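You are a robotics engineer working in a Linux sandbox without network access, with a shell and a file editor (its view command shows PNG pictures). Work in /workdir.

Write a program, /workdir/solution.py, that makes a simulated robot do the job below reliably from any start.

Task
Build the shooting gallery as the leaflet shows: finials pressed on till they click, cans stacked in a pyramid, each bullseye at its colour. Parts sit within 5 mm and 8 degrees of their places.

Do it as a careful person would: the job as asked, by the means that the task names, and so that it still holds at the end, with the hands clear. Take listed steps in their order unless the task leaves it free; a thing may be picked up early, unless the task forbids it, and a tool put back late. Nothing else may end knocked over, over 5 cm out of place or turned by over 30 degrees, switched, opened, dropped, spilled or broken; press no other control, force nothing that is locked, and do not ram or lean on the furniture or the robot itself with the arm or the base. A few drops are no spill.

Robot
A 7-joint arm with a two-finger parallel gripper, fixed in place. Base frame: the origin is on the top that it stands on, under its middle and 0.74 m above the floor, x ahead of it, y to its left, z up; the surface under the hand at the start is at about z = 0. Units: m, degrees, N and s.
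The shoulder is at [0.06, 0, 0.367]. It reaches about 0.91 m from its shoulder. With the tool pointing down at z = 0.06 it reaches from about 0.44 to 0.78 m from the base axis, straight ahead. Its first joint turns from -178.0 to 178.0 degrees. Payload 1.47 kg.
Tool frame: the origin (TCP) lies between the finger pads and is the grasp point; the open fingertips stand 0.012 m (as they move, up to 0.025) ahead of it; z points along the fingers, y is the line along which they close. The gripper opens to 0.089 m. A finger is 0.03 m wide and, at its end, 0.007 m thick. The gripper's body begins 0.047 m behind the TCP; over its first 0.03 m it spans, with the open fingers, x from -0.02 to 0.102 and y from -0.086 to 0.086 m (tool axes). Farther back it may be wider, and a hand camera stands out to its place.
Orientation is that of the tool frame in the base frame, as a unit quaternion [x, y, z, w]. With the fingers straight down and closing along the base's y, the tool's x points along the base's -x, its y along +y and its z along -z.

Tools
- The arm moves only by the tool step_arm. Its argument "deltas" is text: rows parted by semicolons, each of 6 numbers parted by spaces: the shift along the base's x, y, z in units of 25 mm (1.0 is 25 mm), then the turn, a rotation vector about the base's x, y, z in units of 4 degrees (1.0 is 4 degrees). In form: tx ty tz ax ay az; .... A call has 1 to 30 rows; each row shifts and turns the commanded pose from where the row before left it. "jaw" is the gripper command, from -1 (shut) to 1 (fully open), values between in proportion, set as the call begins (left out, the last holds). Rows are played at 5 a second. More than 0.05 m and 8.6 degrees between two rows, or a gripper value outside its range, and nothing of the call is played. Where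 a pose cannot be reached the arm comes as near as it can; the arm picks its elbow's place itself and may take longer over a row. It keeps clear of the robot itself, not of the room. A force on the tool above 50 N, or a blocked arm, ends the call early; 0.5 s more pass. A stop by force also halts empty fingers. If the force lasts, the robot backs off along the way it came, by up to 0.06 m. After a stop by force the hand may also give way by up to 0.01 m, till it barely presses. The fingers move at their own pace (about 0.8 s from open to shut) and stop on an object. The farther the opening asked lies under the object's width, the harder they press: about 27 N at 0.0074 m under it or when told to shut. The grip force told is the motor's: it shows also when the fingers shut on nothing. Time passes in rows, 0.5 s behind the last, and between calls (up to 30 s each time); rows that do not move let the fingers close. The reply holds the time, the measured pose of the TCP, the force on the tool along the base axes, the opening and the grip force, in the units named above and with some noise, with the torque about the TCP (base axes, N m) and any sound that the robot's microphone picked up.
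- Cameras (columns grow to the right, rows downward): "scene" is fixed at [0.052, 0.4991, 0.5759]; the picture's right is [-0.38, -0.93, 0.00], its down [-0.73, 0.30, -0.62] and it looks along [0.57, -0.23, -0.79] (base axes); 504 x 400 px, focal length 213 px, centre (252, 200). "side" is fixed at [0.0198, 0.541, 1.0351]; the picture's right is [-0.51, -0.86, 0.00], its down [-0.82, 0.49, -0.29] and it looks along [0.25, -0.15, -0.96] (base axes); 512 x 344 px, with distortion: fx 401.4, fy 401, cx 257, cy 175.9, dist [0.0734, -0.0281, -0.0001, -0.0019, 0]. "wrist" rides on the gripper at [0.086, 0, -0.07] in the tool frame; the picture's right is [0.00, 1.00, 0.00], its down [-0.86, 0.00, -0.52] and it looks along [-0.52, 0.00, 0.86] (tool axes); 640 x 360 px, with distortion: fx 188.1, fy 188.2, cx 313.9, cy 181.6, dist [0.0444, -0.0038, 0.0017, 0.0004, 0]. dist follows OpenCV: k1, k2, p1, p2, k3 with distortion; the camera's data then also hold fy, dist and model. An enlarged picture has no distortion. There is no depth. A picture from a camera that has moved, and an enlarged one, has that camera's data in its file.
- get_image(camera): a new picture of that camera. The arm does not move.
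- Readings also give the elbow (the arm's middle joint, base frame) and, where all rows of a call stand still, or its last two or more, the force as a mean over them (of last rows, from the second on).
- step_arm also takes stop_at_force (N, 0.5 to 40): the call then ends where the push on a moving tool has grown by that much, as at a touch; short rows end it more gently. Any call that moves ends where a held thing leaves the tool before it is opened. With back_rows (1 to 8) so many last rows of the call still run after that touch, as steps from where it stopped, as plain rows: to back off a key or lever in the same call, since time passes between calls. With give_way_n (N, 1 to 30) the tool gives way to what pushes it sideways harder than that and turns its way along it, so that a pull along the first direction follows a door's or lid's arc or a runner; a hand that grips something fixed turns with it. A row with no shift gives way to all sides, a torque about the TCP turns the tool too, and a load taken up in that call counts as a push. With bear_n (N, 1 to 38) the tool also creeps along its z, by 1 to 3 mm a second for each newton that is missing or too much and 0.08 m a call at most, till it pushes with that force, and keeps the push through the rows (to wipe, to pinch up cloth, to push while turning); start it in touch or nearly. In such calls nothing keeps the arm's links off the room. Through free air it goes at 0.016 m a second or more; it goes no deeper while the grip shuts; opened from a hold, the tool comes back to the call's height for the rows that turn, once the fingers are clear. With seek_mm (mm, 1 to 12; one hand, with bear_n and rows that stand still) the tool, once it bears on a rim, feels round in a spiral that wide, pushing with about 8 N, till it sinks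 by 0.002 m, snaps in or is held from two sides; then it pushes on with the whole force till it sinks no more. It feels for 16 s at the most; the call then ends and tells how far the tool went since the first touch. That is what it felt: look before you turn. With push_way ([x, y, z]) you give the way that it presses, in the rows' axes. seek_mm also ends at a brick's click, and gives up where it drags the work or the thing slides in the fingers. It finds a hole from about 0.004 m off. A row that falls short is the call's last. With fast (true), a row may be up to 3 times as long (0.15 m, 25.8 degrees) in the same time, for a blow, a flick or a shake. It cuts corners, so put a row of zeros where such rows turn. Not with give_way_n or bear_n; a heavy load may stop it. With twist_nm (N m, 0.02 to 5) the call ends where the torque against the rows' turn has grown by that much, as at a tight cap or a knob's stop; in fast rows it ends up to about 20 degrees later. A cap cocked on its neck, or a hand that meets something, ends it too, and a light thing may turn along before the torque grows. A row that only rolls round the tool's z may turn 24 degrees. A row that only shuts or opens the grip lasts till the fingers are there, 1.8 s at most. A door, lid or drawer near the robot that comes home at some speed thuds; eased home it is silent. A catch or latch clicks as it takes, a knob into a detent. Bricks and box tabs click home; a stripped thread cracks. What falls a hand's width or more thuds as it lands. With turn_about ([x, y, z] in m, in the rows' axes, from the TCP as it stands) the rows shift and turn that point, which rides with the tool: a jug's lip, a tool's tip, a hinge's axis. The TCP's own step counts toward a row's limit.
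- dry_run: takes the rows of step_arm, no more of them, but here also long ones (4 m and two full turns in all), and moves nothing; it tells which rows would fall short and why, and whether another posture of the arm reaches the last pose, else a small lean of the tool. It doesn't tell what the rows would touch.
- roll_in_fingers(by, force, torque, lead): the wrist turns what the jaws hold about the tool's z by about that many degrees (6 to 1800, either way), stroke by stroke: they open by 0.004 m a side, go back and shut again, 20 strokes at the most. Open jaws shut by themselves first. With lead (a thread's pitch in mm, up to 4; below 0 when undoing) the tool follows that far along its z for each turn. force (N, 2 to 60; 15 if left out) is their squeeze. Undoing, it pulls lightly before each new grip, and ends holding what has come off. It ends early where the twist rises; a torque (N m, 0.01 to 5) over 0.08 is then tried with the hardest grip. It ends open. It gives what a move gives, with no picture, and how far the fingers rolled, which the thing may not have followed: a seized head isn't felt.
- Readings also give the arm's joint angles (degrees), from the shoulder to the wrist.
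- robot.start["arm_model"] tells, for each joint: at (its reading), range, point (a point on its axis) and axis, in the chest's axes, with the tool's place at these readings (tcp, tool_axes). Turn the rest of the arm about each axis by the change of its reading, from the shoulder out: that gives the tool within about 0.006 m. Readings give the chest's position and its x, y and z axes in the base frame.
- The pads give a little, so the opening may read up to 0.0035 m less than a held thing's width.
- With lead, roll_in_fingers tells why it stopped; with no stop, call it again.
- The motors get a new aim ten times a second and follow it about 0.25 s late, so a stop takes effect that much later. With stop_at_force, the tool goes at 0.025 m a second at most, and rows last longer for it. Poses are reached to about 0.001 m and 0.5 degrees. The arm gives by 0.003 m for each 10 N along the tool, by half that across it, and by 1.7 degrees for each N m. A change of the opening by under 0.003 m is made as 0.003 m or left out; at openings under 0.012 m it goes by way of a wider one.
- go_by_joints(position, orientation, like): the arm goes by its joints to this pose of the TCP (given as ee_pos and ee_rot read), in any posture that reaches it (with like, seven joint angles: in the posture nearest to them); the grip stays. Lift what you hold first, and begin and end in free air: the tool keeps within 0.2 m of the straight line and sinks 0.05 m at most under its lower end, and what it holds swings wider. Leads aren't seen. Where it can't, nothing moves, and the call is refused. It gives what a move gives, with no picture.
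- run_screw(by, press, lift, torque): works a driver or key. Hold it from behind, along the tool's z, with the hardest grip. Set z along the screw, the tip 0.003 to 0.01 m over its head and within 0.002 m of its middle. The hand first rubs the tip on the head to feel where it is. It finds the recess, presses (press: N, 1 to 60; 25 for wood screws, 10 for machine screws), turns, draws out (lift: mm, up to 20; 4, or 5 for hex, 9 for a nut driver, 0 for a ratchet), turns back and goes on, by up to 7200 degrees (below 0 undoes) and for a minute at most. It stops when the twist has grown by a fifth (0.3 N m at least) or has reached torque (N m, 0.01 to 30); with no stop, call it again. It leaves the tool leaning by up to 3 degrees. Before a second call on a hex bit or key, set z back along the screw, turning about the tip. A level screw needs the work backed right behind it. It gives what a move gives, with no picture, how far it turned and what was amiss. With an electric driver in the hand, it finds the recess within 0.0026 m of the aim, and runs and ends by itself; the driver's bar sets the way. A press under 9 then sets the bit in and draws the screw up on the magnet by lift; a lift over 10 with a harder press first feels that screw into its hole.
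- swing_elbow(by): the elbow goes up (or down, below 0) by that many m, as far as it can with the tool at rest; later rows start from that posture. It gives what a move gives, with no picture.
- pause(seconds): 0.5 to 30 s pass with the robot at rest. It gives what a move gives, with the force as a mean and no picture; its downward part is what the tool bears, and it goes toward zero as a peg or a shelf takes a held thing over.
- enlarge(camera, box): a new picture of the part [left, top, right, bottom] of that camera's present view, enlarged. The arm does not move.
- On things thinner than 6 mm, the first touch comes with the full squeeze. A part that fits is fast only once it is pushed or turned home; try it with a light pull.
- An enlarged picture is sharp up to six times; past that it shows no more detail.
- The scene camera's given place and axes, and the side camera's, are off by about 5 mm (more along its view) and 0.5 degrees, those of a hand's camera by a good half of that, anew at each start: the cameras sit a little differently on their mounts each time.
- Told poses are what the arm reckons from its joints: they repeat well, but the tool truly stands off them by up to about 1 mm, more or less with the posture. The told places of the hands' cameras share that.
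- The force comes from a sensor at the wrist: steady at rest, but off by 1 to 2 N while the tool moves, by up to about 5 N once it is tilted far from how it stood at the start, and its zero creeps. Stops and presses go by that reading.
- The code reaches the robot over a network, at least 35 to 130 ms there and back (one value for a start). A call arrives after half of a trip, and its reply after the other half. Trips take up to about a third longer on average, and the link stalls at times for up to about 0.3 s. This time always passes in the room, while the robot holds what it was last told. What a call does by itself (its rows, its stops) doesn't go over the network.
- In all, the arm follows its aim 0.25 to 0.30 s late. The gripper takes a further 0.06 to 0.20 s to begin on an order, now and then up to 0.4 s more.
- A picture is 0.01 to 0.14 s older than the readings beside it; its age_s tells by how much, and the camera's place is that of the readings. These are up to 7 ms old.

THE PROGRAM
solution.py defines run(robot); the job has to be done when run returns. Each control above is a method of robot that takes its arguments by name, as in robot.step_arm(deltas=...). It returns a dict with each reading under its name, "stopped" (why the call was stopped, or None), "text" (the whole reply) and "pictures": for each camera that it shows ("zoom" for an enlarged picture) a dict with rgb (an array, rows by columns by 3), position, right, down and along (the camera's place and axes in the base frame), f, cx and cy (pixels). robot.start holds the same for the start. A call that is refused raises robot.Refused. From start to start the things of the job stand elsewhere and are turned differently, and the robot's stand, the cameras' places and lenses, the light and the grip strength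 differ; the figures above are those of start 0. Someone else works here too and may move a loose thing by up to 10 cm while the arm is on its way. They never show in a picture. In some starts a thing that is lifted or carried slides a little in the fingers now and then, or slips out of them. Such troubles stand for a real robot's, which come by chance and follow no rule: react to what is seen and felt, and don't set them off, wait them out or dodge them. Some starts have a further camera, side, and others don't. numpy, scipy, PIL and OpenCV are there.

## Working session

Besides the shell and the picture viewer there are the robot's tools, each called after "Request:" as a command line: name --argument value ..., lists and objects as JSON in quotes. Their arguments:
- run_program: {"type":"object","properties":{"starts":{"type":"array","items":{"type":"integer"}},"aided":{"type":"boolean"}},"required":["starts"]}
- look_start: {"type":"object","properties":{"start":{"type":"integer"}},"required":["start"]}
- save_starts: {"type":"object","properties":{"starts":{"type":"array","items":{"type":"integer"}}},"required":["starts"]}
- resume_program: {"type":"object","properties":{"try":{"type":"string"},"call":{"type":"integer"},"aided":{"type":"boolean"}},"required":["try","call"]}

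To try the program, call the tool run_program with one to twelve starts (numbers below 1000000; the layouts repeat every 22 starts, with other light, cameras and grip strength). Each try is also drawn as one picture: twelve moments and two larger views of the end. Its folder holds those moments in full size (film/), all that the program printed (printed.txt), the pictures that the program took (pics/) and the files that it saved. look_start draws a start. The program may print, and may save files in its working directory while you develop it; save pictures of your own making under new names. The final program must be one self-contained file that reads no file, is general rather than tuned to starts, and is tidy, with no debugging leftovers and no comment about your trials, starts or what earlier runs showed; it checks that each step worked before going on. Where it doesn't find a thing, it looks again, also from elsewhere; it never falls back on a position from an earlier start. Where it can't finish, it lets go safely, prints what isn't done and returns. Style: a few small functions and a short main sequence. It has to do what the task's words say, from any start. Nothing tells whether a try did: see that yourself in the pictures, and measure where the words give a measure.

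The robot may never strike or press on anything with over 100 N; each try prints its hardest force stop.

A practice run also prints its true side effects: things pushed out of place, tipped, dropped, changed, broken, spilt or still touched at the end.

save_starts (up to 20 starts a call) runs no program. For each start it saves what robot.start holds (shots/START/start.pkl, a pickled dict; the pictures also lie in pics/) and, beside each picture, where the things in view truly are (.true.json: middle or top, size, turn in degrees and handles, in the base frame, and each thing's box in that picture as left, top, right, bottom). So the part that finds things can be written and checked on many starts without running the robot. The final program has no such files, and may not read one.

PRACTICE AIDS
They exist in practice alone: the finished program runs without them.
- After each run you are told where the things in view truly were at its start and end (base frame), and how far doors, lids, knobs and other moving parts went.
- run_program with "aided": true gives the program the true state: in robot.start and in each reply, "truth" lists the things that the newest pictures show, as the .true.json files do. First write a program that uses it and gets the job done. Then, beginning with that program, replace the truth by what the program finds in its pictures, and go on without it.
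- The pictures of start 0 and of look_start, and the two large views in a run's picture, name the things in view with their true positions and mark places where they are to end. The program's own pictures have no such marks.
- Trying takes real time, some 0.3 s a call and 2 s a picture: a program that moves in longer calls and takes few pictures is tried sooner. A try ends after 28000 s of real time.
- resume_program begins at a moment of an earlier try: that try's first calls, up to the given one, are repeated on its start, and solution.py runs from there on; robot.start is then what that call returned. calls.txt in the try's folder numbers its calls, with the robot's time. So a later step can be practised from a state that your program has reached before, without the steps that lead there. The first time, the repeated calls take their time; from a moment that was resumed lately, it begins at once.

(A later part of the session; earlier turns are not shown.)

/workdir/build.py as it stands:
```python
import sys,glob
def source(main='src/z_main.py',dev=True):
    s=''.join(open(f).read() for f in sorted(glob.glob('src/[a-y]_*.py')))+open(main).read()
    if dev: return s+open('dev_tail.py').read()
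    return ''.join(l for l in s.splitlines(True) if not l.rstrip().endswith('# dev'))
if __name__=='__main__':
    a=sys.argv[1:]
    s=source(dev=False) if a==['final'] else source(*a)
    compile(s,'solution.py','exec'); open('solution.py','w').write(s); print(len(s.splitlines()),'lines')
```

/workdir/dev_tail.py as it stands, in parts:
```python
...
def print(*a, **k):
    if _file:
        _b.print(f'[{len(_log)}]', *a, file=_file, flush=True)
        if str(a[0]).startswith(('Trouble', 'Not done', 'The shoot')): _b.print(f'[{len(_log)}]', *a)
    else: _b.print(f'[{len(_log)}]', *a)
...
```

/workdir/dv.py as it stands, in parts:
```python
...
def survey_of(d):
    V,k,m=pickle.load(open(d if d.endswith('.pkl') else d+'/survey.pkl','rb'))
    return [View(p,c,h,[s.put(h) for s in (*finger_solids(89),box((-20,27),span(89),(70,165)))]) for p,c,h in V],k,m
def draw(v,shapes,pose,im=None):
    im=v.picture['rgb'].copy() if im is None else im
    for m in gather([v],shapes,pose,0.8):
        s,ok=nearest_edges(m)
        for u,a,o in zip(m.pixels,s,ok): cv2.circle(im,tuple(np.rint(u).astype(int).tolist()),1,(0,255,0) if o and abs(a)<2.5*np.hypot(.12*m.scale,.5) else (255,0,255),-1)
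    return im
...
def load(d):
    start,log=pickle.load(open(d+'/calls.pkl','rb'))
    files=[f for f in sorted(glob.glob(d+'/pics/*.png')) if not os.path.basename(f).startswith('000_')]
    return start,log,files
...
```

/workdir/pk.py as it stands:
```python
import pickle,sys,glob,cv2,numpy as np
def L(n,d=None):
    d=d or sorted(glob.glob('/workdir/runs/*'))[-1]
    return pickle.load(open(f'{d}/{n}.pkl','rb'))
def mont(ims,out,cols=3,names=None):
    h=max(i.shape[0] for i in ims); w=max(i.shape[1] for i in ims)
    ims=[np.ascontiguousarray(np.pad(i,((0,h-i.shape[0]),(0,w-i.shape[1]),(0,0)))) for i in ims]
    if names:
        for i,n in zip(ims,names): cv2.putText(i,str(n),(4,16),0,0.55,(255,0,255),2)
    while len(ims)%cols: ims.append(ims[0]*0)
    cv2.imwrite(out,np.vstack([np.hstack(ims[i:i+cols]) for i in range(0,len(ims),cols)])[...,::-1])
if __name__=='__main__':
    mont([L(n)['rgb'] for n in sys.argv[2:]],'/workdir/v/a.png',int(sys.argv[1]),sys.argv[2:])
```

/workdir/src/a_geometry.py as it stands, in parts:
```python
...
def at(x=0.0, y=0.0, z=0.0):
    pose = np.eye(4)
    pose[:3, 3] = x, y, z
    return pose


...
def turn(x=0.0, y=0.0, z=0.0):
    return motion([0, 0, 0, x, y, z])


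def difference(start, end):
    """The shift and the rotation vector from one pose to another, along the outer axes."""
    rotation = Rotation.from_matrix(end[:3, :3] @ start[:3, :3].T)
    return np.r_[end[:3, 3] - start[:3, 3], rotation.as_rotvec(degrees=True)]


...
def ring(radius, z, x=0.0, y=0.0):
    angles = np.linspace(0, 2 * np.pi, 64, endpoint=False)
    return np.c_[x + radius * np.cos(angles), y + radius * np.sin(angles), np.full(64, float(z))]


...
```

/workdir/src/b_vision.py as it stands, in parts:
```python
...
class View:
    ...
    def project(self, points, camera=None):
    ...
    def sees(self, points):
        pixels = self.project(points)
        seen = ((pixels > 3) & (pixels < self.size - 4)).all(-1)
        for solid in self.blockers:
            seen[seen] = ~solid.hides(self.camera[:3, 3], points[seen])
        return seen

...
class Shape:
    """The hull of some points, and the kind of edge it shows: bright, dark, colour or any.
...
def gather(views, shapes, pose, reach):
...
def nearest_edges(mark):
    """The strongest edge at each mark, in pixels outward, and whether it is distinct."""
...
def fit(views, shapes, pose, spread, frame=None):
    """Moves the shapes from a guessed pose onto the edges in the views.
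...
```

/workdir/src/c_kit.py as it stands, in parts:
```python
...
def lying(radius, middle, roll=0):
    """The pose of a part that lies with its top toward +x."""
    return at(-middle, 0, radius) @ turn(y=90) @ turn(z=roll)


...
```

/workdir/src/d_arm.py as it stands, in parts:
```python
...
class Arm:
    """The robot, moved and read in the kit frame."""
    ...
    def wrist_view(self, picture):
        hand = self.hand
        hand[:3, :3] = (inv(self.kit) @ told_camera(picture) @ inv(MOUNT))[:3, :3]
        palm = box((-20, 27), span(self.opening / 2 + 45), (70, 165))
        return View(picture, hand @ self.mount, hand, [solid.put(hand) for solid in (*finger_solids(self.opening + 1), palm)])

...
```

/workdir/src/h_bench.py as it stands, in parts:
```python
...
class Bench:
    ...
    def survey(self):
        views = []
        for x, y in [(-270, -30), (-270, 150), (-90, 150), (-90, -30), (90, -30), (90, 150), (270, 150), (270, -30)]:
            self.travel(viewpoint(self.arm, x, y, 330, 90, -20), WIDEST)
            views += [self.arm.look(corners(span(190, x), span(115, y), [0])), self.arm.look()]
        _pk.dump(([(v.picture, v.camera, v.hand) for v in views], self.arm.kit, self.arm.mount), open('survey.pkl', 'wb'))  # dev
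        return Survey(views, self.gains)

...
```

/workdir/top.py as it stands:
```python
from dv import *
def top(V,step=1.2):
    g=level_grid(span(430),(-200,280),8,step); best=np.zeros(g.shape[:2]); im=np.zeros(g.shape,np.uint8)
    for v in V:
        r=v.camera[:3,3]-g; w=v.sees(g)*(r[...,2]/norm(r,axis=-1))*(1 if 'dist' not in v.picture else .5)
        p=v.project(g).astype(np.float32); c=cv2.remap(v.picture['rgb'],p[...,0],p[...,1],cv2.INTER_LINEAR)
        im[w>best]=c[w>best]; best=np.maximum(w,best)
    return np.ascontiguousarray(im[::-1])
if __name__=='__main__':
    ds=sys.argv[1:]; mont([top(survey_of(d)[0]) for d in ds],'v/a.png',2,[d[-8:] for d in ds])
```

View /workdir/v/a.png

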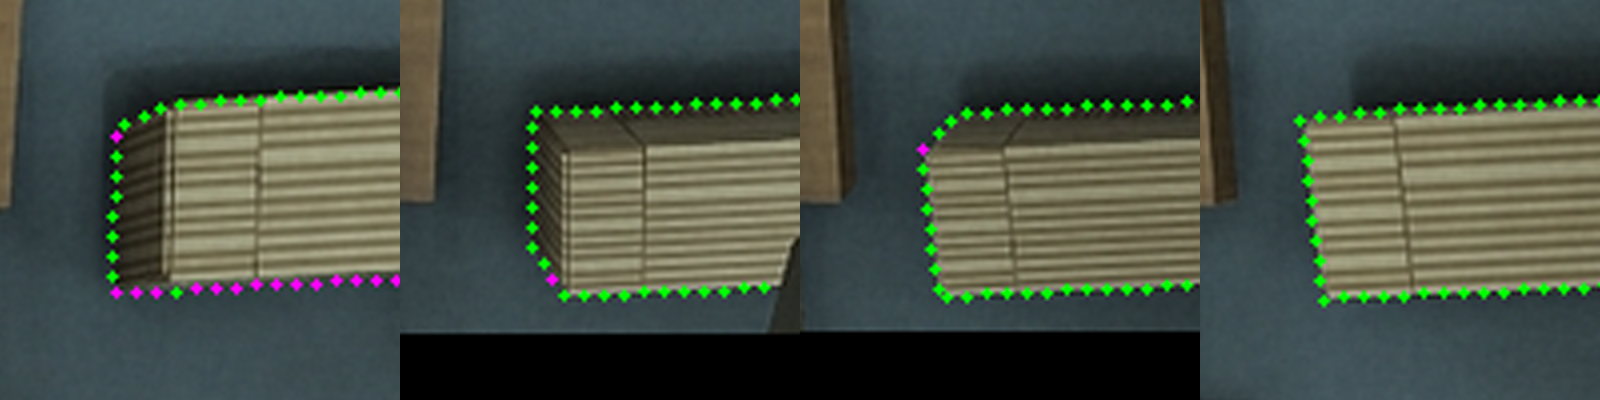

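```bash
cd /workdir; grep -v 'sighting\|travel\|lined\|lifted' runs/013_start5/log.txt | grep -v 'find \(can\|bull\|slat\|post\|beam\)' | awk -F'[][]' '($2>=40 && /lowered|!|find/) || $2>=258' | cut -c1-200; python3 - <<'EOF'
import cv2,glob; from pk import mont
fs=[f'runs/013_start5/o{n:04d}.jpg' for n in (265,272,282,286,331,336,381,386,395,452,458,498)]
mont([cv2.imread(f)[...,::-1] for f in fs],'v/a.png',3,[f[-14:-4] for f in fs])
EOF
```

```text
[41] find finial white 0.90 rest 0 [-304.  100.    0.   -0.    0.    0.] 2:0.66 1:0.65 1:0.64 rivals 3
[47] find finial white 0.55 rest 1 [305. 238.  -3.  -0.  -0.  -9.] 1:0.53 1:0.52 1:0.51 rivals 3
[65] lowered [-0.24  0.31 -1.83  0.15  0.17  0.29] [-0.5, -0.4, 0.1] [-0.06, -0.04, -0.01] 24.0 True
[86] lowered [-0.26  0.17 -1.26 -0.24  0.33 -0.07] [-0.7, -0.5, 0.8] [0.06, -0.04, 0.0] 28.0 True
[109] lowered [ 0.01 -0.29 -2.72  0.27 -0.05  0.01] [-0.2, 0.0, -0.1] [0.02, -0.07, -0.02] 6.1 False
[129] lowered [-0.52  1.19  0.25 -0.45 -0.23  0.05] [-0.6, -0.1, 1.0] [0.06, 0.04, -0.01] 6.1 True
[151] lowered [ 0.88  0.78  0.89  0.16 -0.46  0.18] [-0.4, 0.1, 0.5] [-0.04, -0.06, 0.02] 6.1 True
[174] lowered [ 1.34  0.89  0.64  0.01 -0.84 -0.29] [-0.2, -0.1, 0.6] [0.06, 0.03, 0.02] 6.1 True
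[193] lowered [ 0.36  1.31  0.96  0.04 -0.28  0.05] [-0.5, -0.2, 0.5] [0.04, -0.01, 0.03] 6.1 True
[216] lowered [ 0.63  0.56  0.4  -0.1  -0.3  -0.38] [-0.1, -0.4, 0.4] [-0.02, -0.06, 0.02] 6.1 True
[237] lowered [ 0.62  0.54 -1.47  0.04 -0.31 -0.1 ] [-1.0, 0.4, 3.2] [-0.2, -0.24, -0.01] 6.1 False
[257] lowered [ 0.57  0.88 -0.33  0.22 -0.73  0.05] [-0.5, -0.4, 1.1] [0.06, 0.03, 0.0] 28.0 True
[261] sight beam [-0.09  0.65  0.04 -0.39 -0.62  0.05] 0.96 []
[261] RESULT beam red [-0.09  0.65  0.04 -0.39 -0.62  0.05]
[261] plan finial white rest 0 cost 0.7 grip [-3.  -5.2  4.3  2.6 -4.5 60. ] pick [-298.   97.    5.] yaw 150 tilt 5 roll 0 340 seat
[265] sight finial [-0.27  0.61 -0.01 -0.   -0.   -0.  ] 0.99 [np.float64(0.45), np.float64(0.42), np.float64(0.32)]
[268] closed 20.8 [-0.18 -0.03 -0.4 ] [-0.1, -0.6, 0.1] [0.09, -0.03, 0.01] 23.3
[272] in hand [-0.08  0.02 -0.16  0.11  0.8  -0.  ] 0.63 0.64
[272] site [ 0.07  0.56 -0.02] 0.71
[276] lowered [-0.22  0.51  0.77  0.15  0.07 -0.01] [-0.2, -0.5, 1.0] [0.05, -0.01, 0.01] 20.8 True
[277] pressed 10 [ 0.5   2.87  0.28  0.59 -0.12 -0.01] [-0.2, -0.6, -0.3] 20.8 
[278] pressed 16 [ 1.09  2.57 -3.71  0.7  -0.35  0.1 ] [-1.2, -0.7, 12.2] 20.8 
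[279]   ! step_arm {'heard': 'snap'}
[279] pressed 24 [ 0.99  2.7  -5.24  0.01 -0.12  0.09] [-5.0, -1.4, 31.0] 20.8 snap
[282] sight finial [ 0.45  0.23  0.33 -0.89  0.33 -0.01] 0.6 []
[282] plan finial white rest 1 cost 4.8 grip [   5.8    0.     4.    -0.  -100.    -0. ] pick [300. 239.   1.] yaw -9 tilt 10 roll 0 718 [289.  130.   10.5]
[286] sight finial [ 12.94   8.03  -1.12   0.    -0.   -91.76] 0.57 [np.float64(0.46), np.float64(0.54), np.float64(0.46)]
[286] Trouble with the white finial: there is no way to grip it
[320] inspect bullseye blue -274 34 0:0.85 0:0.85
[326] inspect finial white 303 237 1:0.53 1:0.48 1:0.47 1:0.47 1:0.46
[326] find finial white 0.53 rest 1 [305. 238.  -4.  -0.  -0.  -9.] 1:0.48 1:0.47 1:0.47 rivals 3
[326] plan finial white rest 1 cost 4.8 grip [   5.8    0.     4.    -0.  -100.    -0. ] pick [300. 239.   1.] yaw -9 tilt 10 roll 0 718 [289.  130.   10.5]
[331] sight finial [ 13.3    8.    -0.03   0.     0.   -91.82] 0.55 [np.float64(0.44), np.float64(0.53), np.float64(0.49)]
[331] plan finial white rest 1 cost 3.0 grip [  0.7  -0.1  14.   -5.2 -59.8  -9.1] pick [307. 234.   6.] yaw -101 tilt 30 roll 0 654 [280.   130.     0.92]
[332]   ! dry_run {'would fall short': 'row 1, 2, 3 (row 1: joint 1 at its end (1 is at the shoulder); short b'}
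[332] plan finial white rest 1 cost 3.9 grip [  0.7  -0.1   9.   -5.2 -59.8  -9.1] pick [307. 238.   6.] yaw -101 tilt 30 roll 0 658 [280.   130.     5.92]
[333]   ! dry_run {'would fall short': 'row 1, 2, 3 (row 1: joint 1 at its end (1 is at the shoulder); short b'}
[333] plan finial white rest 1 cost 0.7 grip [   3.2    0.     9.  -103.2   -0.   147.4] pick [307. 238.   3.] yaw 79 tilt 20 roll 0 685 [289.  130.   10.5]
[336] sight finial [-4.08  2.47 -0.3  -0.    0.    1.19] 0.53 [np.float64(0.53), np.float64(0.47)]
[336] Trouble with the white finial: there is no way to grip it
[370] inspect bullseye blue -274 34 0:0.83 0:0.83
[376] inspect finial white 303 237 1:0.55 1:0.55 1:0.51 1:0.48 1:0.48
[376] find finial white 0.55 rest 1 [305. 238.  -3.  -0.   0.  -8.] 1:0.55 1:0.51 1:0.48 rivals 3
[376] plan finial white rest 1 cost 4.7 grip [   5.8    0.     4.    -0.  -100.    -0. ] pick [300. 238.   1.] yaw -8 tilt 10 roll 0 717 [289.  130.   10.5]
[381] sight finial [ 13.03   8.31  -0.89   0.    -0.   -92.5 ] 0.67 [np.float64(0.47), np.float64(0.52), np.float64(0.46)]
[381] plan finial white rest 1 cost 3.0 grip [  0.7  -0.1  14.   -5.2 -59.8  -9.1] pick [306. 234.   6.] yaw -101 tilt 30 roll 0 654 [280.   130.     0.92]
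[382]   ! dry_run {'would fall short': 'row 1, 2, 3 (row 1: joint 1 at its end (1 is at the shoulder); short b'}
[382] plan finial white rest 1 cost 3.9 grip [  0.7  -0.1   9.   -5.2 -59.8  -9.1] pick [307. 239.   6.] yaw -101 tilt 30 roll 0 658 [280.   130.     5.92]
[383]   ! dry_run {'would fall short': 'row 1, 2, 3 (row 1: joint 1 at its end (1 is at the shoulder); short b'}
[383] plan finial white rest 1 cost 0.7 grip [   3.2    0.     9.  -103.2   -0.   147.4] pick [307. 239.   3.] yaw 79 tilt 20 roll 0 685 [289.  130.   10.5]
[386] sight finial [-2.62  2.23 -0.29 -0.    0.    0.34] 0.54 []
[392] closed 19.2 [ 0.29  0.14 -0.98] [0.3, -0.5, 0.5] [0.05, 0.05, 0.05] 22.9
[395] in hand [-4.37  0.08 -6.2   0.04  1.51  0.1 ] 0.76 0.78
[400] lowered [ 0.62 -0.52 -0.8   0.01  0.16 -0.12] [0.3, -0.1, 0.3] [0.01, 0.01, 0.03] 19.2 True
[403] sight finial [ 0.48 -0.44  0.14 -0.    0.    0.05] 0.9 []
[403] plan finial white rest 1 cost 3.2 grip [  0.7  -0.1  14.   -5.2 -59.8  -9.1] pick [275. 130.  10.] yaw -180 tilt 30 roll 0 561 [280.   130.     0.92]
[408] sight finial [ 1.06  0.05 -1.06 -0.   -0.   -0.07] 1.0 []
[414] closed 20.3 [-0.43  0.7  -0.16] [0.1, -0.1, 0.4] [0.02, 0.02, 0.04] 22.8
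[418] in hand [ 1.55 -0.03  0.8  -0.07 -2.17  0.12] 0.85 0.85
[423] lowered [ 0.52  0.4  -0.59 -0.45 -0.12 -0.14] [0.4, 0.1, 1.3] [0.0, 0.04, -0.03] 20.3 True
[426] sight finial [ 0.38  0.4   0.44  0.   -0.   -0.  ] 0.97 []
[426] plan finial white rest 0 cost 1.2 grip [ 0.  0.  6.  0.  0. 40.] pick [280. 130.   6.] yaw 40 tilt 0 roll 0 665 seat
[430] sight finial [ 0.18  0.1  -0.28 -0.    0.    0.  ] 0.97 []
[436] closed 20.8 [-0.47  0.2  -0.08] [0.4, 0.1, 0.1] [0.0, 0.03, 0.02] 22.9
[439] in hand [-0.7  -0.02 -0.57 -0.    0.79  0.01] 0.6 0.6
[439] site [ 0.53  0.14 -0.03] 0.89
[442] lowered [0.28 0.6  0.41 0.19 0.   0.1 ] [-0.1, -0.2, 0.8] [0.04, 0.03, 0.01] 20.8 True
[443] pressed 10 [ 1.38  1.66  0.12  0.42 -0.25  0.1 ] [-0.1, -0.3, 1.5] 20.8 
[444] pressed 16 [ 1.81  1.59 -2.58  0.42 -0.41  0.22] [-0.3, -0.7, 12.1] 20.8 
[445]   ! step_arm {'heard': 'snap'}
[445] pressed 24 [ 1.52  2.23 -6.99 -0.05 -0.06 -0.13] [-1.2, -1.7, 22.3] 20.8 snap
[448] sight finial [ 0.55  0.22  0.53 -0.34  0.19  0.  ] 0.6 []
[448] plan can orange rest 0 cost 0.4 grip [ 0.   6.   4.8  3.9 -3.9 89.9] pick [208.  -7.   5.] yaw 30 tilt 5 roll 0 510 seat
[452] sight can [ 0.33  0.39  0.64 -0.   -0.    0.  ] 0.73 []
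[455] closed 24.8 [0.25 0.16 0.29] [0.3, -0.1, 0.0] [0.02, 0.02, 0.02] 22.6
[458] in hand [-0. -0.  0. -0. -0.  0.] 0.0 0.0
[460] Trouble with the orange can: it cannot be made out in the hand
[488] plan can orange rest 0 cost 0.4 grip [ 0.   6.   4.8  3.9 -3.9 89.9] pick [210.  -8.   5.] yaw 30 tilt 5 roll 0 511 seat
[492] sight can [ 0.72  0.7   0.52 -0.   -0.    0.  ] 0.72 []
[495] closed 24.8 [-0.15  0.31  0.18] [0.4, -0.1, 0.2] [0.02, 0.05, 0.01] 22.4
[498] in hand [ 0. -0.  0.  0.  0. -0.] 0.0 0.0
[500] Trouble with the orange can: it cannot be made out in the hand
[535] inspect bullseye blue -274 34 0:0.83 0:0.83
[535] plan can orange rest 0 cost 0.4 grip [ 0.   6.   4.8  3.9 -3.9 89.9] pick [210.  -9.   5.] yaw 30 tilt 5 roll 0 511 seat
[539] sight can [ 0.33  0.9   0.55 -0.   -0.    0.  ] 0.73 []
[545] closed 24.8 [ 0.29  0.25 -0.51] [0.4, -0.3, 0.0] [0.04, 0.04, 0.01] 23.1
[548] in hand [ 0. -0.  0. -0. -0. -0.] 0.0 0.0
[550] Trouble with the orange can: it cannot be made out in the hand
[585] inspect bullseye blue -274 34 0:0.83 0:0.83
[585] plan can orange rest 0 cost 0.4 grip [ 0.   6.   4.8  3.9 -3.9 89.9] pick [210.  -8.   5.] yaw 30 tilt 5 roll 0 512 seat
[589] sight can [ 0.31  0.53  0.01  0.    0.   -0.  ] 0.74 []
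[595] closed 24.8 [-0.43 -0.63  0.66] [0.5, -0.3, -0.1] [0.04, 0.05, 0.01] 23.0
[598] in hand [ 0.  0.  0. -0.  0.  0.] 0.0 0.0
[600] Trouble with the orange can: it cannot be made out in the hand
[603] Not done: orange can, orange can, orange can, orange can, orange can, orange can, yellow bullseye, red bullseye, blue bullseye, green bullseye
```

View /workdir/v/a.png

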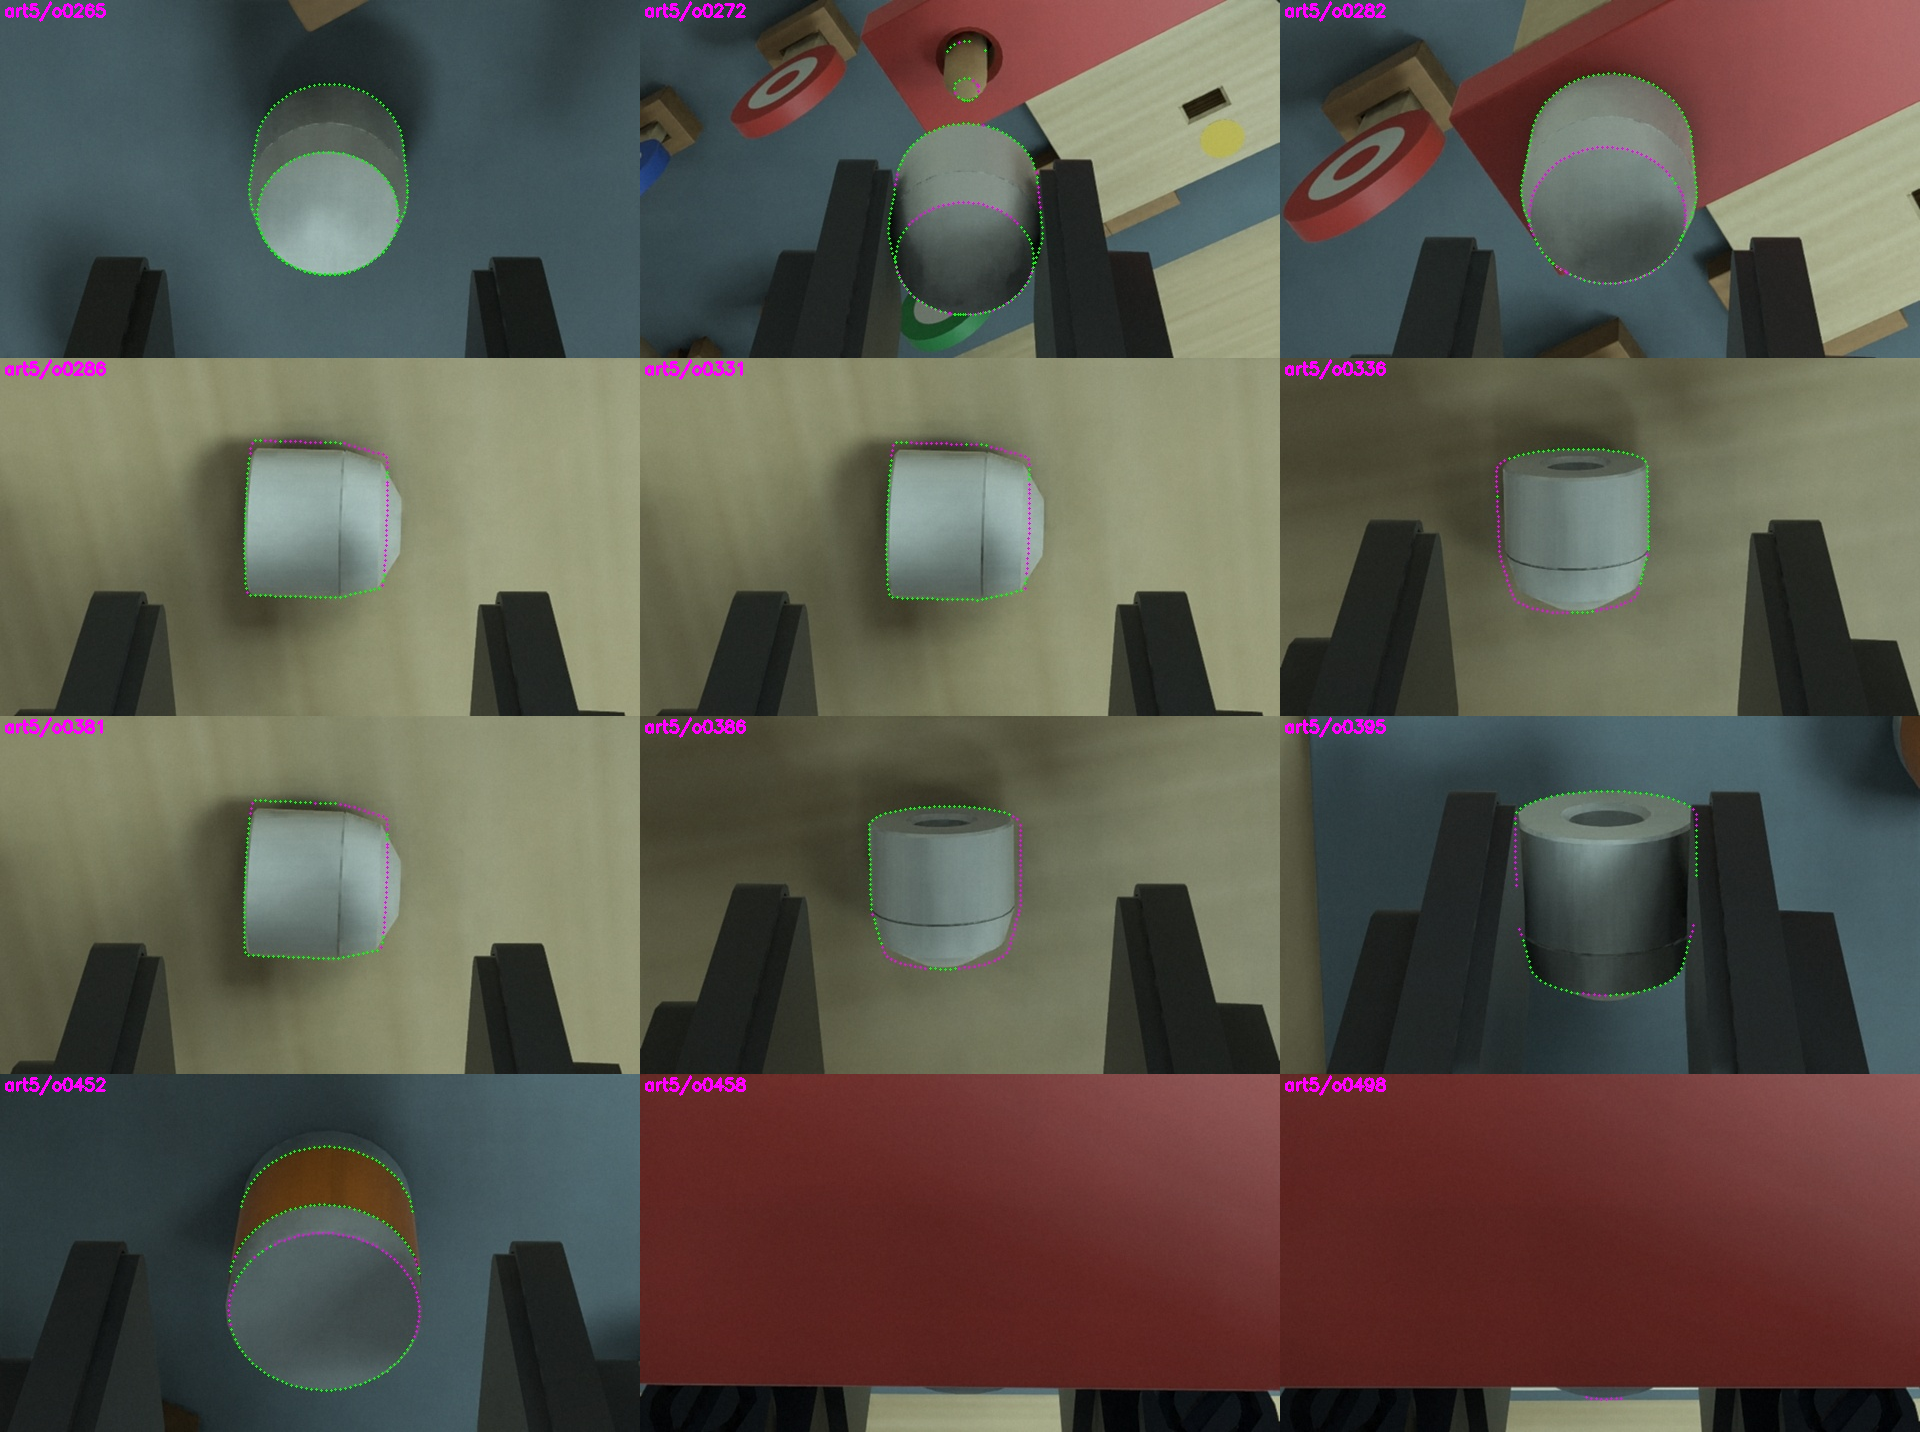

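```bash
cd /workdir; cat >> dv.py <<'EOF'
class Run:
    def __init__(s,d):
        s.d=d; s.start,s.log,s.files=load(d); _,k,m=pickle.load(open(d+'/survey.pkl','rb'))
        s.arm=Arm(type('R',(),{'start':s.start})); s.arm.kit,s.arm.mount=k,m
        s.pic={}; i=0
        for n,(name,kw,r) in enumerate(s.log,1):
            for c in (r.get('pictures') or {}): s.pic[n]=s.files[i]; i+=1
    def hand(s,n):
        s.arm.reading=next(r for _,_,r in s.log[n-1::-1] if 'ee_pos' in r and r['ee_pos'] is not None); return s.arm.hand
    def view(s,n):
        s.hand(n); p=dict(list(s.log[n-1][2]['pictures'].values())[0]); p['rgb']=np.ascontiguousarray(cv2.imread(s.pic[n])[...,::-1])
        return s.arm.wrist_view(p)
EOF
cat > t9.py <<'EOF'
from dv import *
from scipy.optimize import least_squares
def shape(p): return [Shape(np.r_[ring(p[0]-.6,0),ring(p[0],.6),ring(p[0],p[1]),ring(p[2],p[3]),ring(p[4],p[5])],'any')]
p0=np.array([10.5,12.5,9,18,4.5,21])
R9,R5=Run('runs/013_start9'),Run('runs/013_start5')
sets=[([R9.view(n) for n in (45,46,47,174)],(-263,236,-67)),([R5.view(n) for n in (286,331,336,381,386)],(305,238,-100))]
ims=[];data=[]
for V,(x,y,yaw) in sets:
    q,P=max(((lambda r:r[::-1])(fit(V,shape(p0),at(x,y,-7)@turn(z=yaw+a)@lying(10.5,10),[5,5,5,0,0,10],at(x,y,-7))) for a in (0,90,180,270)),key=lambda r:r[0])
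    print(q,difference(np.eye(4),P@inv(lying(10.5,10)))); data.append((V,P))
    ims+=[draw(v,shape(p0),P) for v in V]
mont(ims,'v/a.png',3)
EOF
python3 t9.py
```

```text
Traceback (most recent call last):
  File "/workdir/t9.py", line 6, in <module>
    sets=[([R9.view(n) for n in (45,46,47,174)],(-263,236,-67)),([R5.view(n) for n in (286,331,336,381,386)],(305,238,-100))]
            ~~~~~~~^^^
  File "/workdir/dv.py", line 43, in view
    s.hand(n); p=dict(list(s.log[n-1][2]['pictures'].values())[0]); p['rgb']=np.ascontiguousarray(cv2.imread(s.pic[n])[...,::-1])
                      ~~~~~~~~~~~~~~~~~~~~~~~~~~~~~~~~~~~~~~~~^^^
IndexError: list index out of range
```

View /workdir/v/a.png

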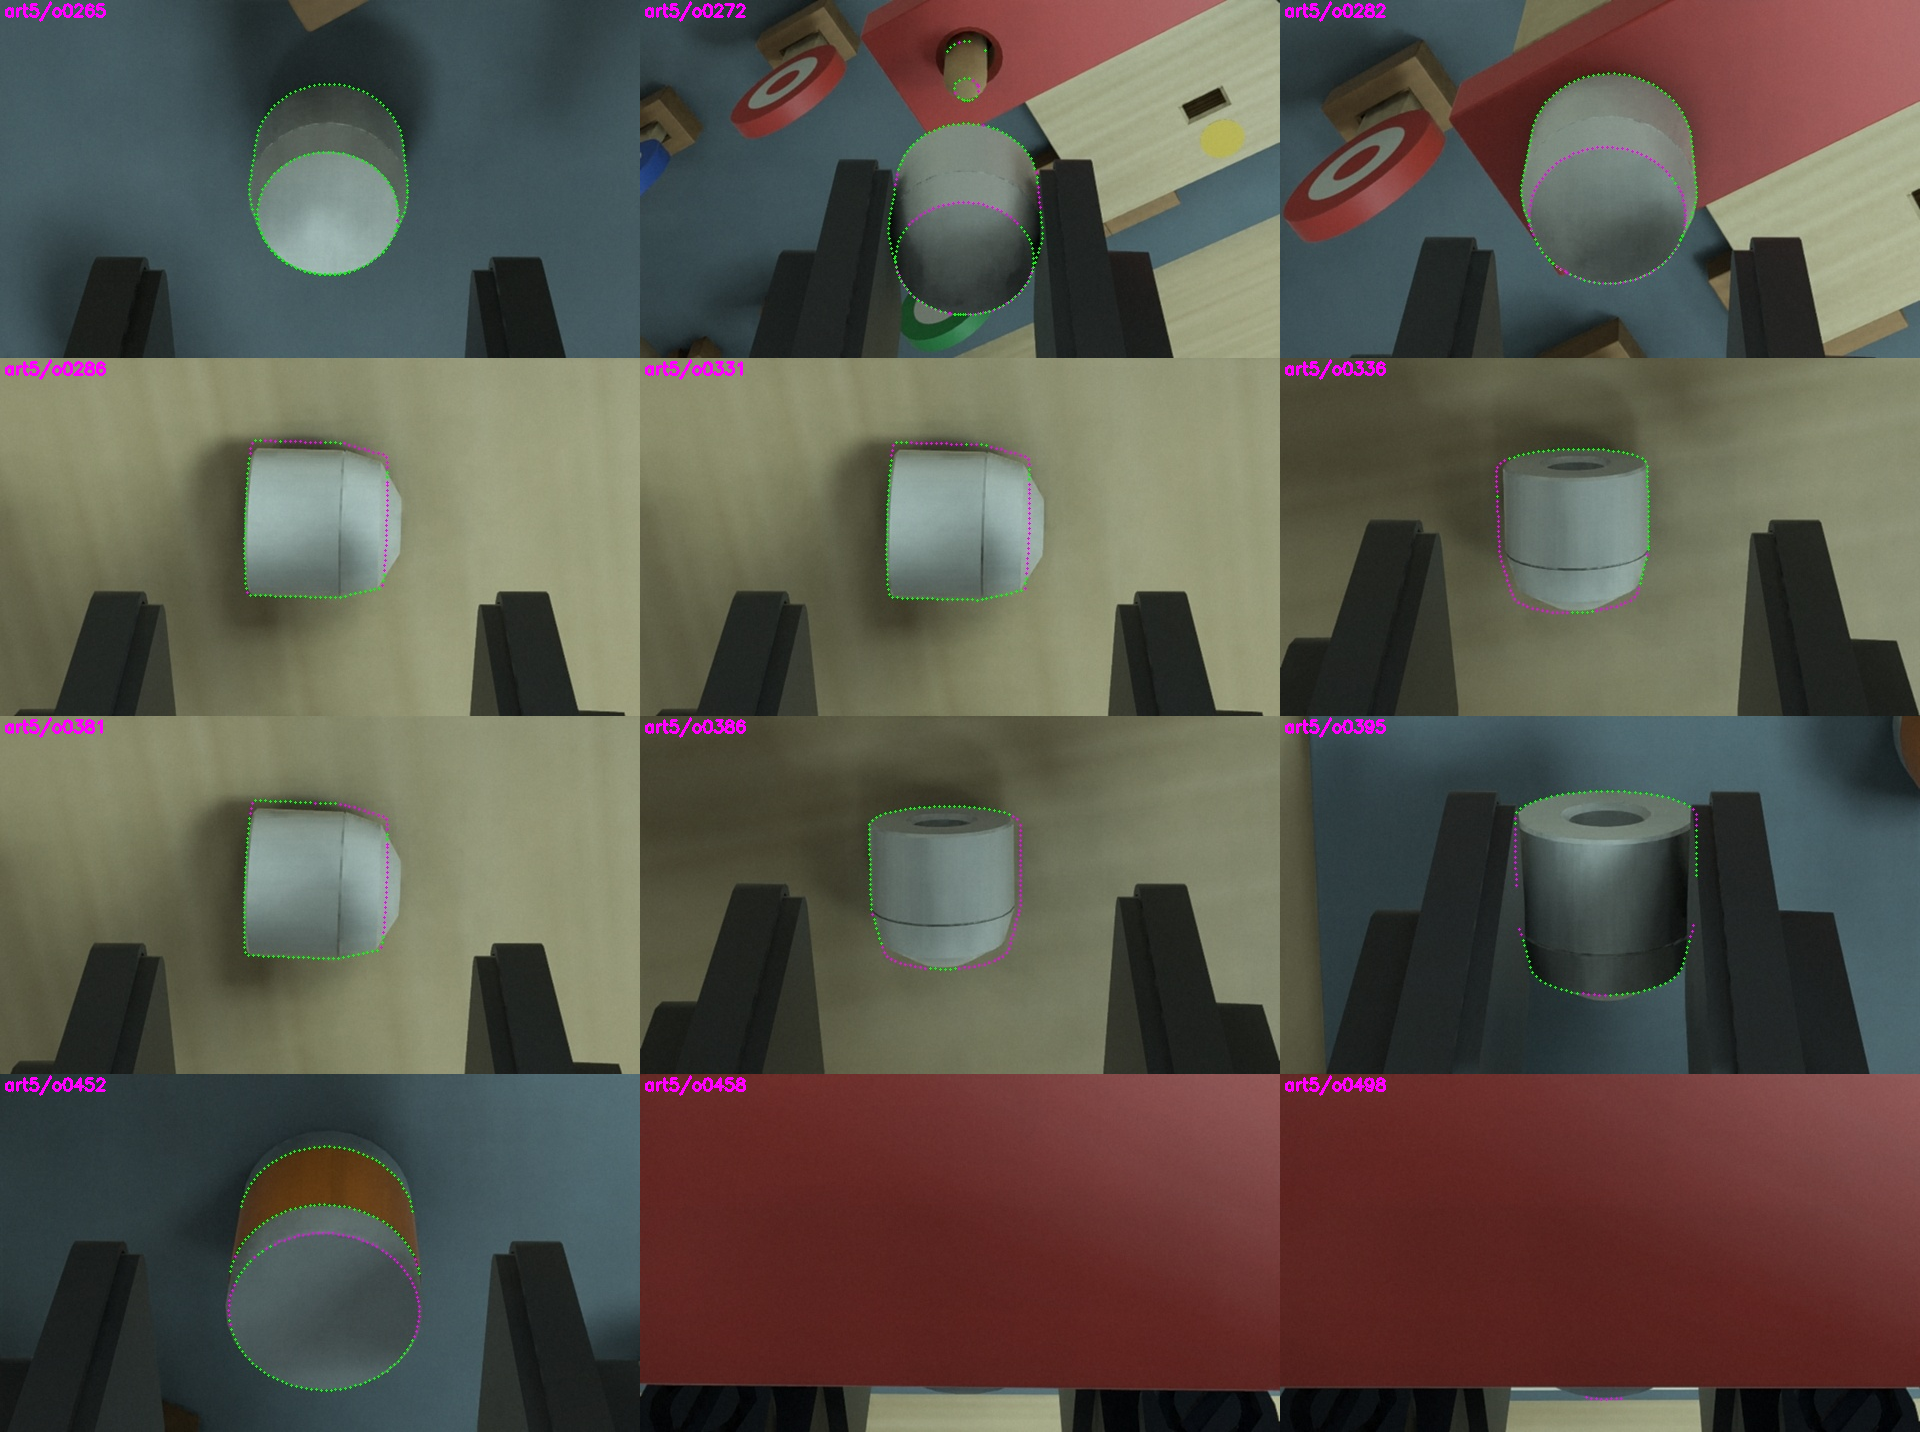

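```bash
cd /workdir; sed -i 's/(45,46,47,174)/(43,45,47,174)/' t9.py; cat >> t9.py <<'EOF'
# refine the profile
p=p0.copy()
for it in range(4):
    obs=[]
    data=[(V,fit(V,shape(p),P,[1,1,1,0,0,1],P@inv(lying(10.5,10)))[0]) for V,P in data]
    def score(p): 
        r=[]
        for V,P in data:
            for m in gather(V,shape(p),P,1.0):
                s,ok=nearest_edges(m); r+=list(np.minimum(np.abs(s/m.scale),.5)*ok+.5*~ok)
        return np.mean(r)
    for i in range(6):
        c=[p+np.eye(6)[i]*d for d in np.arange(-.8,.81,.1)]; p=min(c,key=score)
    print(p,score(p),[difference(np.eye(4),P@inv(lying(10.5,10))) for _,P in data])
mont([draw(v,shape(p),P) for V,P in data for v in V],'v/a.png',3)
EOF
python3 t9.py
```

```text
0.8804347826086957 [-263.23  237.09  -10.8     0.     -0.    -65.32]
0.9421641791044776 [ 303.59  238.71  -11.22    0.     -0.   -100.42]
[10.5 12.9  9.  18.   4.5 21. ] 0.1561424748469911 [array([-263.22,  237.08,  -10.83,    0.  ,   -0.  ,  -65.35]), array([ 303.59,  238.71,  -11.22,    0.  ,   -0.  , -100.41])]
[10.5 13.   9.  18.1  4.5 21. ] 0.15622304044436175 [array([-263.24,  237.12,  -10.85,    0.  ,   -0.  ,  -65.38]), array([ 303.59,  238.71,  -11.23,   -0.  ,   -0.  , -100.4 ])]
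[10.5 13.1  9.  18.1  4.5 21. ] 0.15716688521930172 [array([-263.26,  237.17,  -10.87,    0.  ,   -0.  ,  -65.55]), array([ 303.59,  238.72,  -11.26,   -0.  ,   -0.  , -100.41])]
[10.5 13.1  9.  18.1  4.5 21.1] 0.15752756357253372 [array([-263.28,  237.19,  -10.87,    0.  ,   -0.  ,  -65.56]), array([ 303.59,  238.73,  -11.27,   -0.  ,   -0.  , -100.42])]
```

View /workdir/v/a.png

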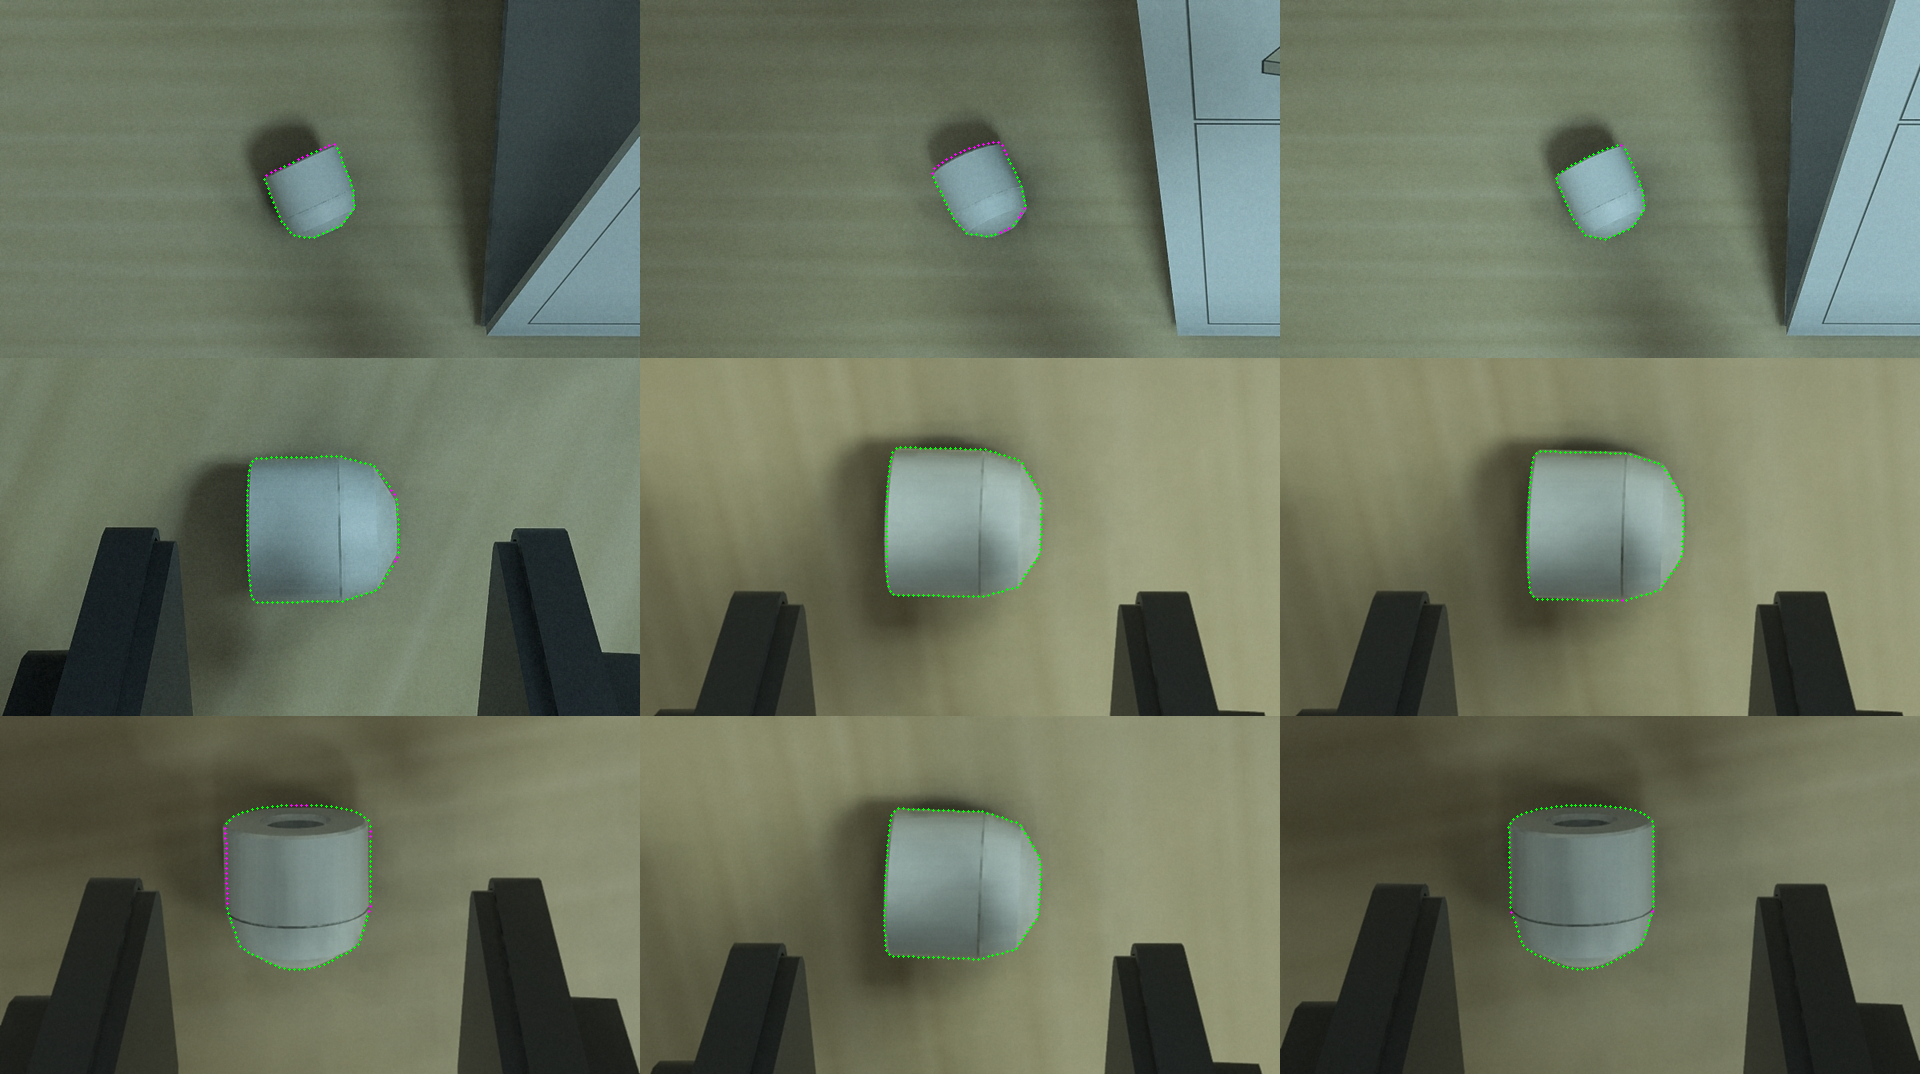

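```bash
cd /workdir; cat > t10.py <<'EOF'
from dv import *
sh=[Shape(np.r_[ring(9.9,0),ring(10.5,.6),ring(10.5,13),ring(9,18),ring(4.5,21)],'any')]
for d,x,y in [('013_start4',-346,239),('013_start8',227,189),('013_start9',-263,237),('013_start5',303,238),('012_start13/survey0.pkl',-348,212)]:
    V,k,m=survey_of('runs/'+d); V=[v for v in V if v.picture['f']>220 and v.sees(np.array([[x,y,0.]])).all()]
    r=sorted((fit(V,sh,at(x,y,-7)@turn(z=a)@lying(10.5,10),[7,7,5,0,0,22],at(x,y,-7))[::-1] for a in range(0,360,45)),key=lambda r:-r[0])
    print(d,len(V),k[:3,3].round(1),[(round(q,2),difference(np.eye(4),P@inv(lying(10.5,10)))[[0,1,2,5]].round(1).tolist()) for q,P in r[:3]])
EOF
python3 t10.py; python3 top.py runs/013_start4 runs/013_start9; cp v/a.png v/b.png
```

```text
013_start4 1 [ 395.6 -237.7   11.2] [(np.float64(1.0), [-347.6, 239.1, -8.8, -75.8]), (np.float64(1.0), [-347.6, 239.1, -8.7, -74.0]), (np.float64(0.71), [-347.7, 240.2, -7.5, 97.4])]
013_start8 2 [482.6  74.9  10.6] [(np.float64(1.0), [225.9, 189.1, -10.7, 94.6]), (np.float64(1.0), [225.9, 189.1, -10.7, 95.1]), (np.float64(0.69), [227.4, 189.0, -9.1, -2.0])]
013_start9 2 [419.1 -12.3  10.9] [(np.float64(1.0), [-260.4, 236.7, -11.0, -58.6]), (np.float64(1.0), [-260.4, 236.7, -11.0, -57.8]), (np.float64(0.77), [-261.3, 238.2, -10.4, 124.1])]
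013_start5 2 [419.3 -12.   11.3] [(np.float64(0.03), [303.5, 239.6, -6.9, 135.0]), (np.float64(0.03), [302.9, 236.1, -7.2, 179.8]), (np.float64(0.03), [303.0, 237.2, -7.1, -90.0])]
012_start13/survey0.pkl 1 [ 345.1 -287.9   11. ] [(np.float64(0.83), [-348.7, 212.5, -6.3, -157.7]), (np.float64(0.78), [-349.5, 212.4, -8.4, -177.8]), (np.float64(0.74), [-348.0, 212.6, -8.5, 6.0])]
```

```bash
cd /workdir; python3 - <<'EOF'
from dv import *
ims=[]
for d,pts in [('013_start8',[(226,180),(-345,-118),(345,-118)]),('013_start4',[(255,172),(-345,170),(0,175)])]:
    V,k,m=survey_of('runs/'+d)
    for x,y in pts:
        vs=[v for v in V if v.picture['f']>220 and v.sees(np.array([[x,y,0.]])).all()][:2]
        for v in vs:
            im=v.picture['rgb'].copy()
            im=cv2.resize(im,None,fx=3,fy=3,interpolation=cv2.INTER_CUBIC)
            for z,c in((0,(255,0,0)),(-11,(0,255,255))):
                for P in (np.c_[np.arange(-350,350,4),np.full(175,175),np.full(175,z)],np.c_[np.arange(-350,350,4),np.full(175,-122),np.full(175,z)],*(np.c_[np.full(75,sx),np.arange(-122,175,4),np.full(75,z)] for sx in (-350,350))):
                    for u in v.project(P.astype(float))[v.sees(P.astype(float))]: cv2.circle(im,tuple(np.rint(u*3+1).astype(int).tolist()),1,c,-1)
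            u=v.project(np.array([x,y,0.]))*3
            ims.append(cv2.warpAffine(im,np.array([[1,0,240-u[0]],[0,1,180-u[1]]]),(480,360)))
mont(ims,'v/a.png',4)
EOF
```

```text
(no output)
```

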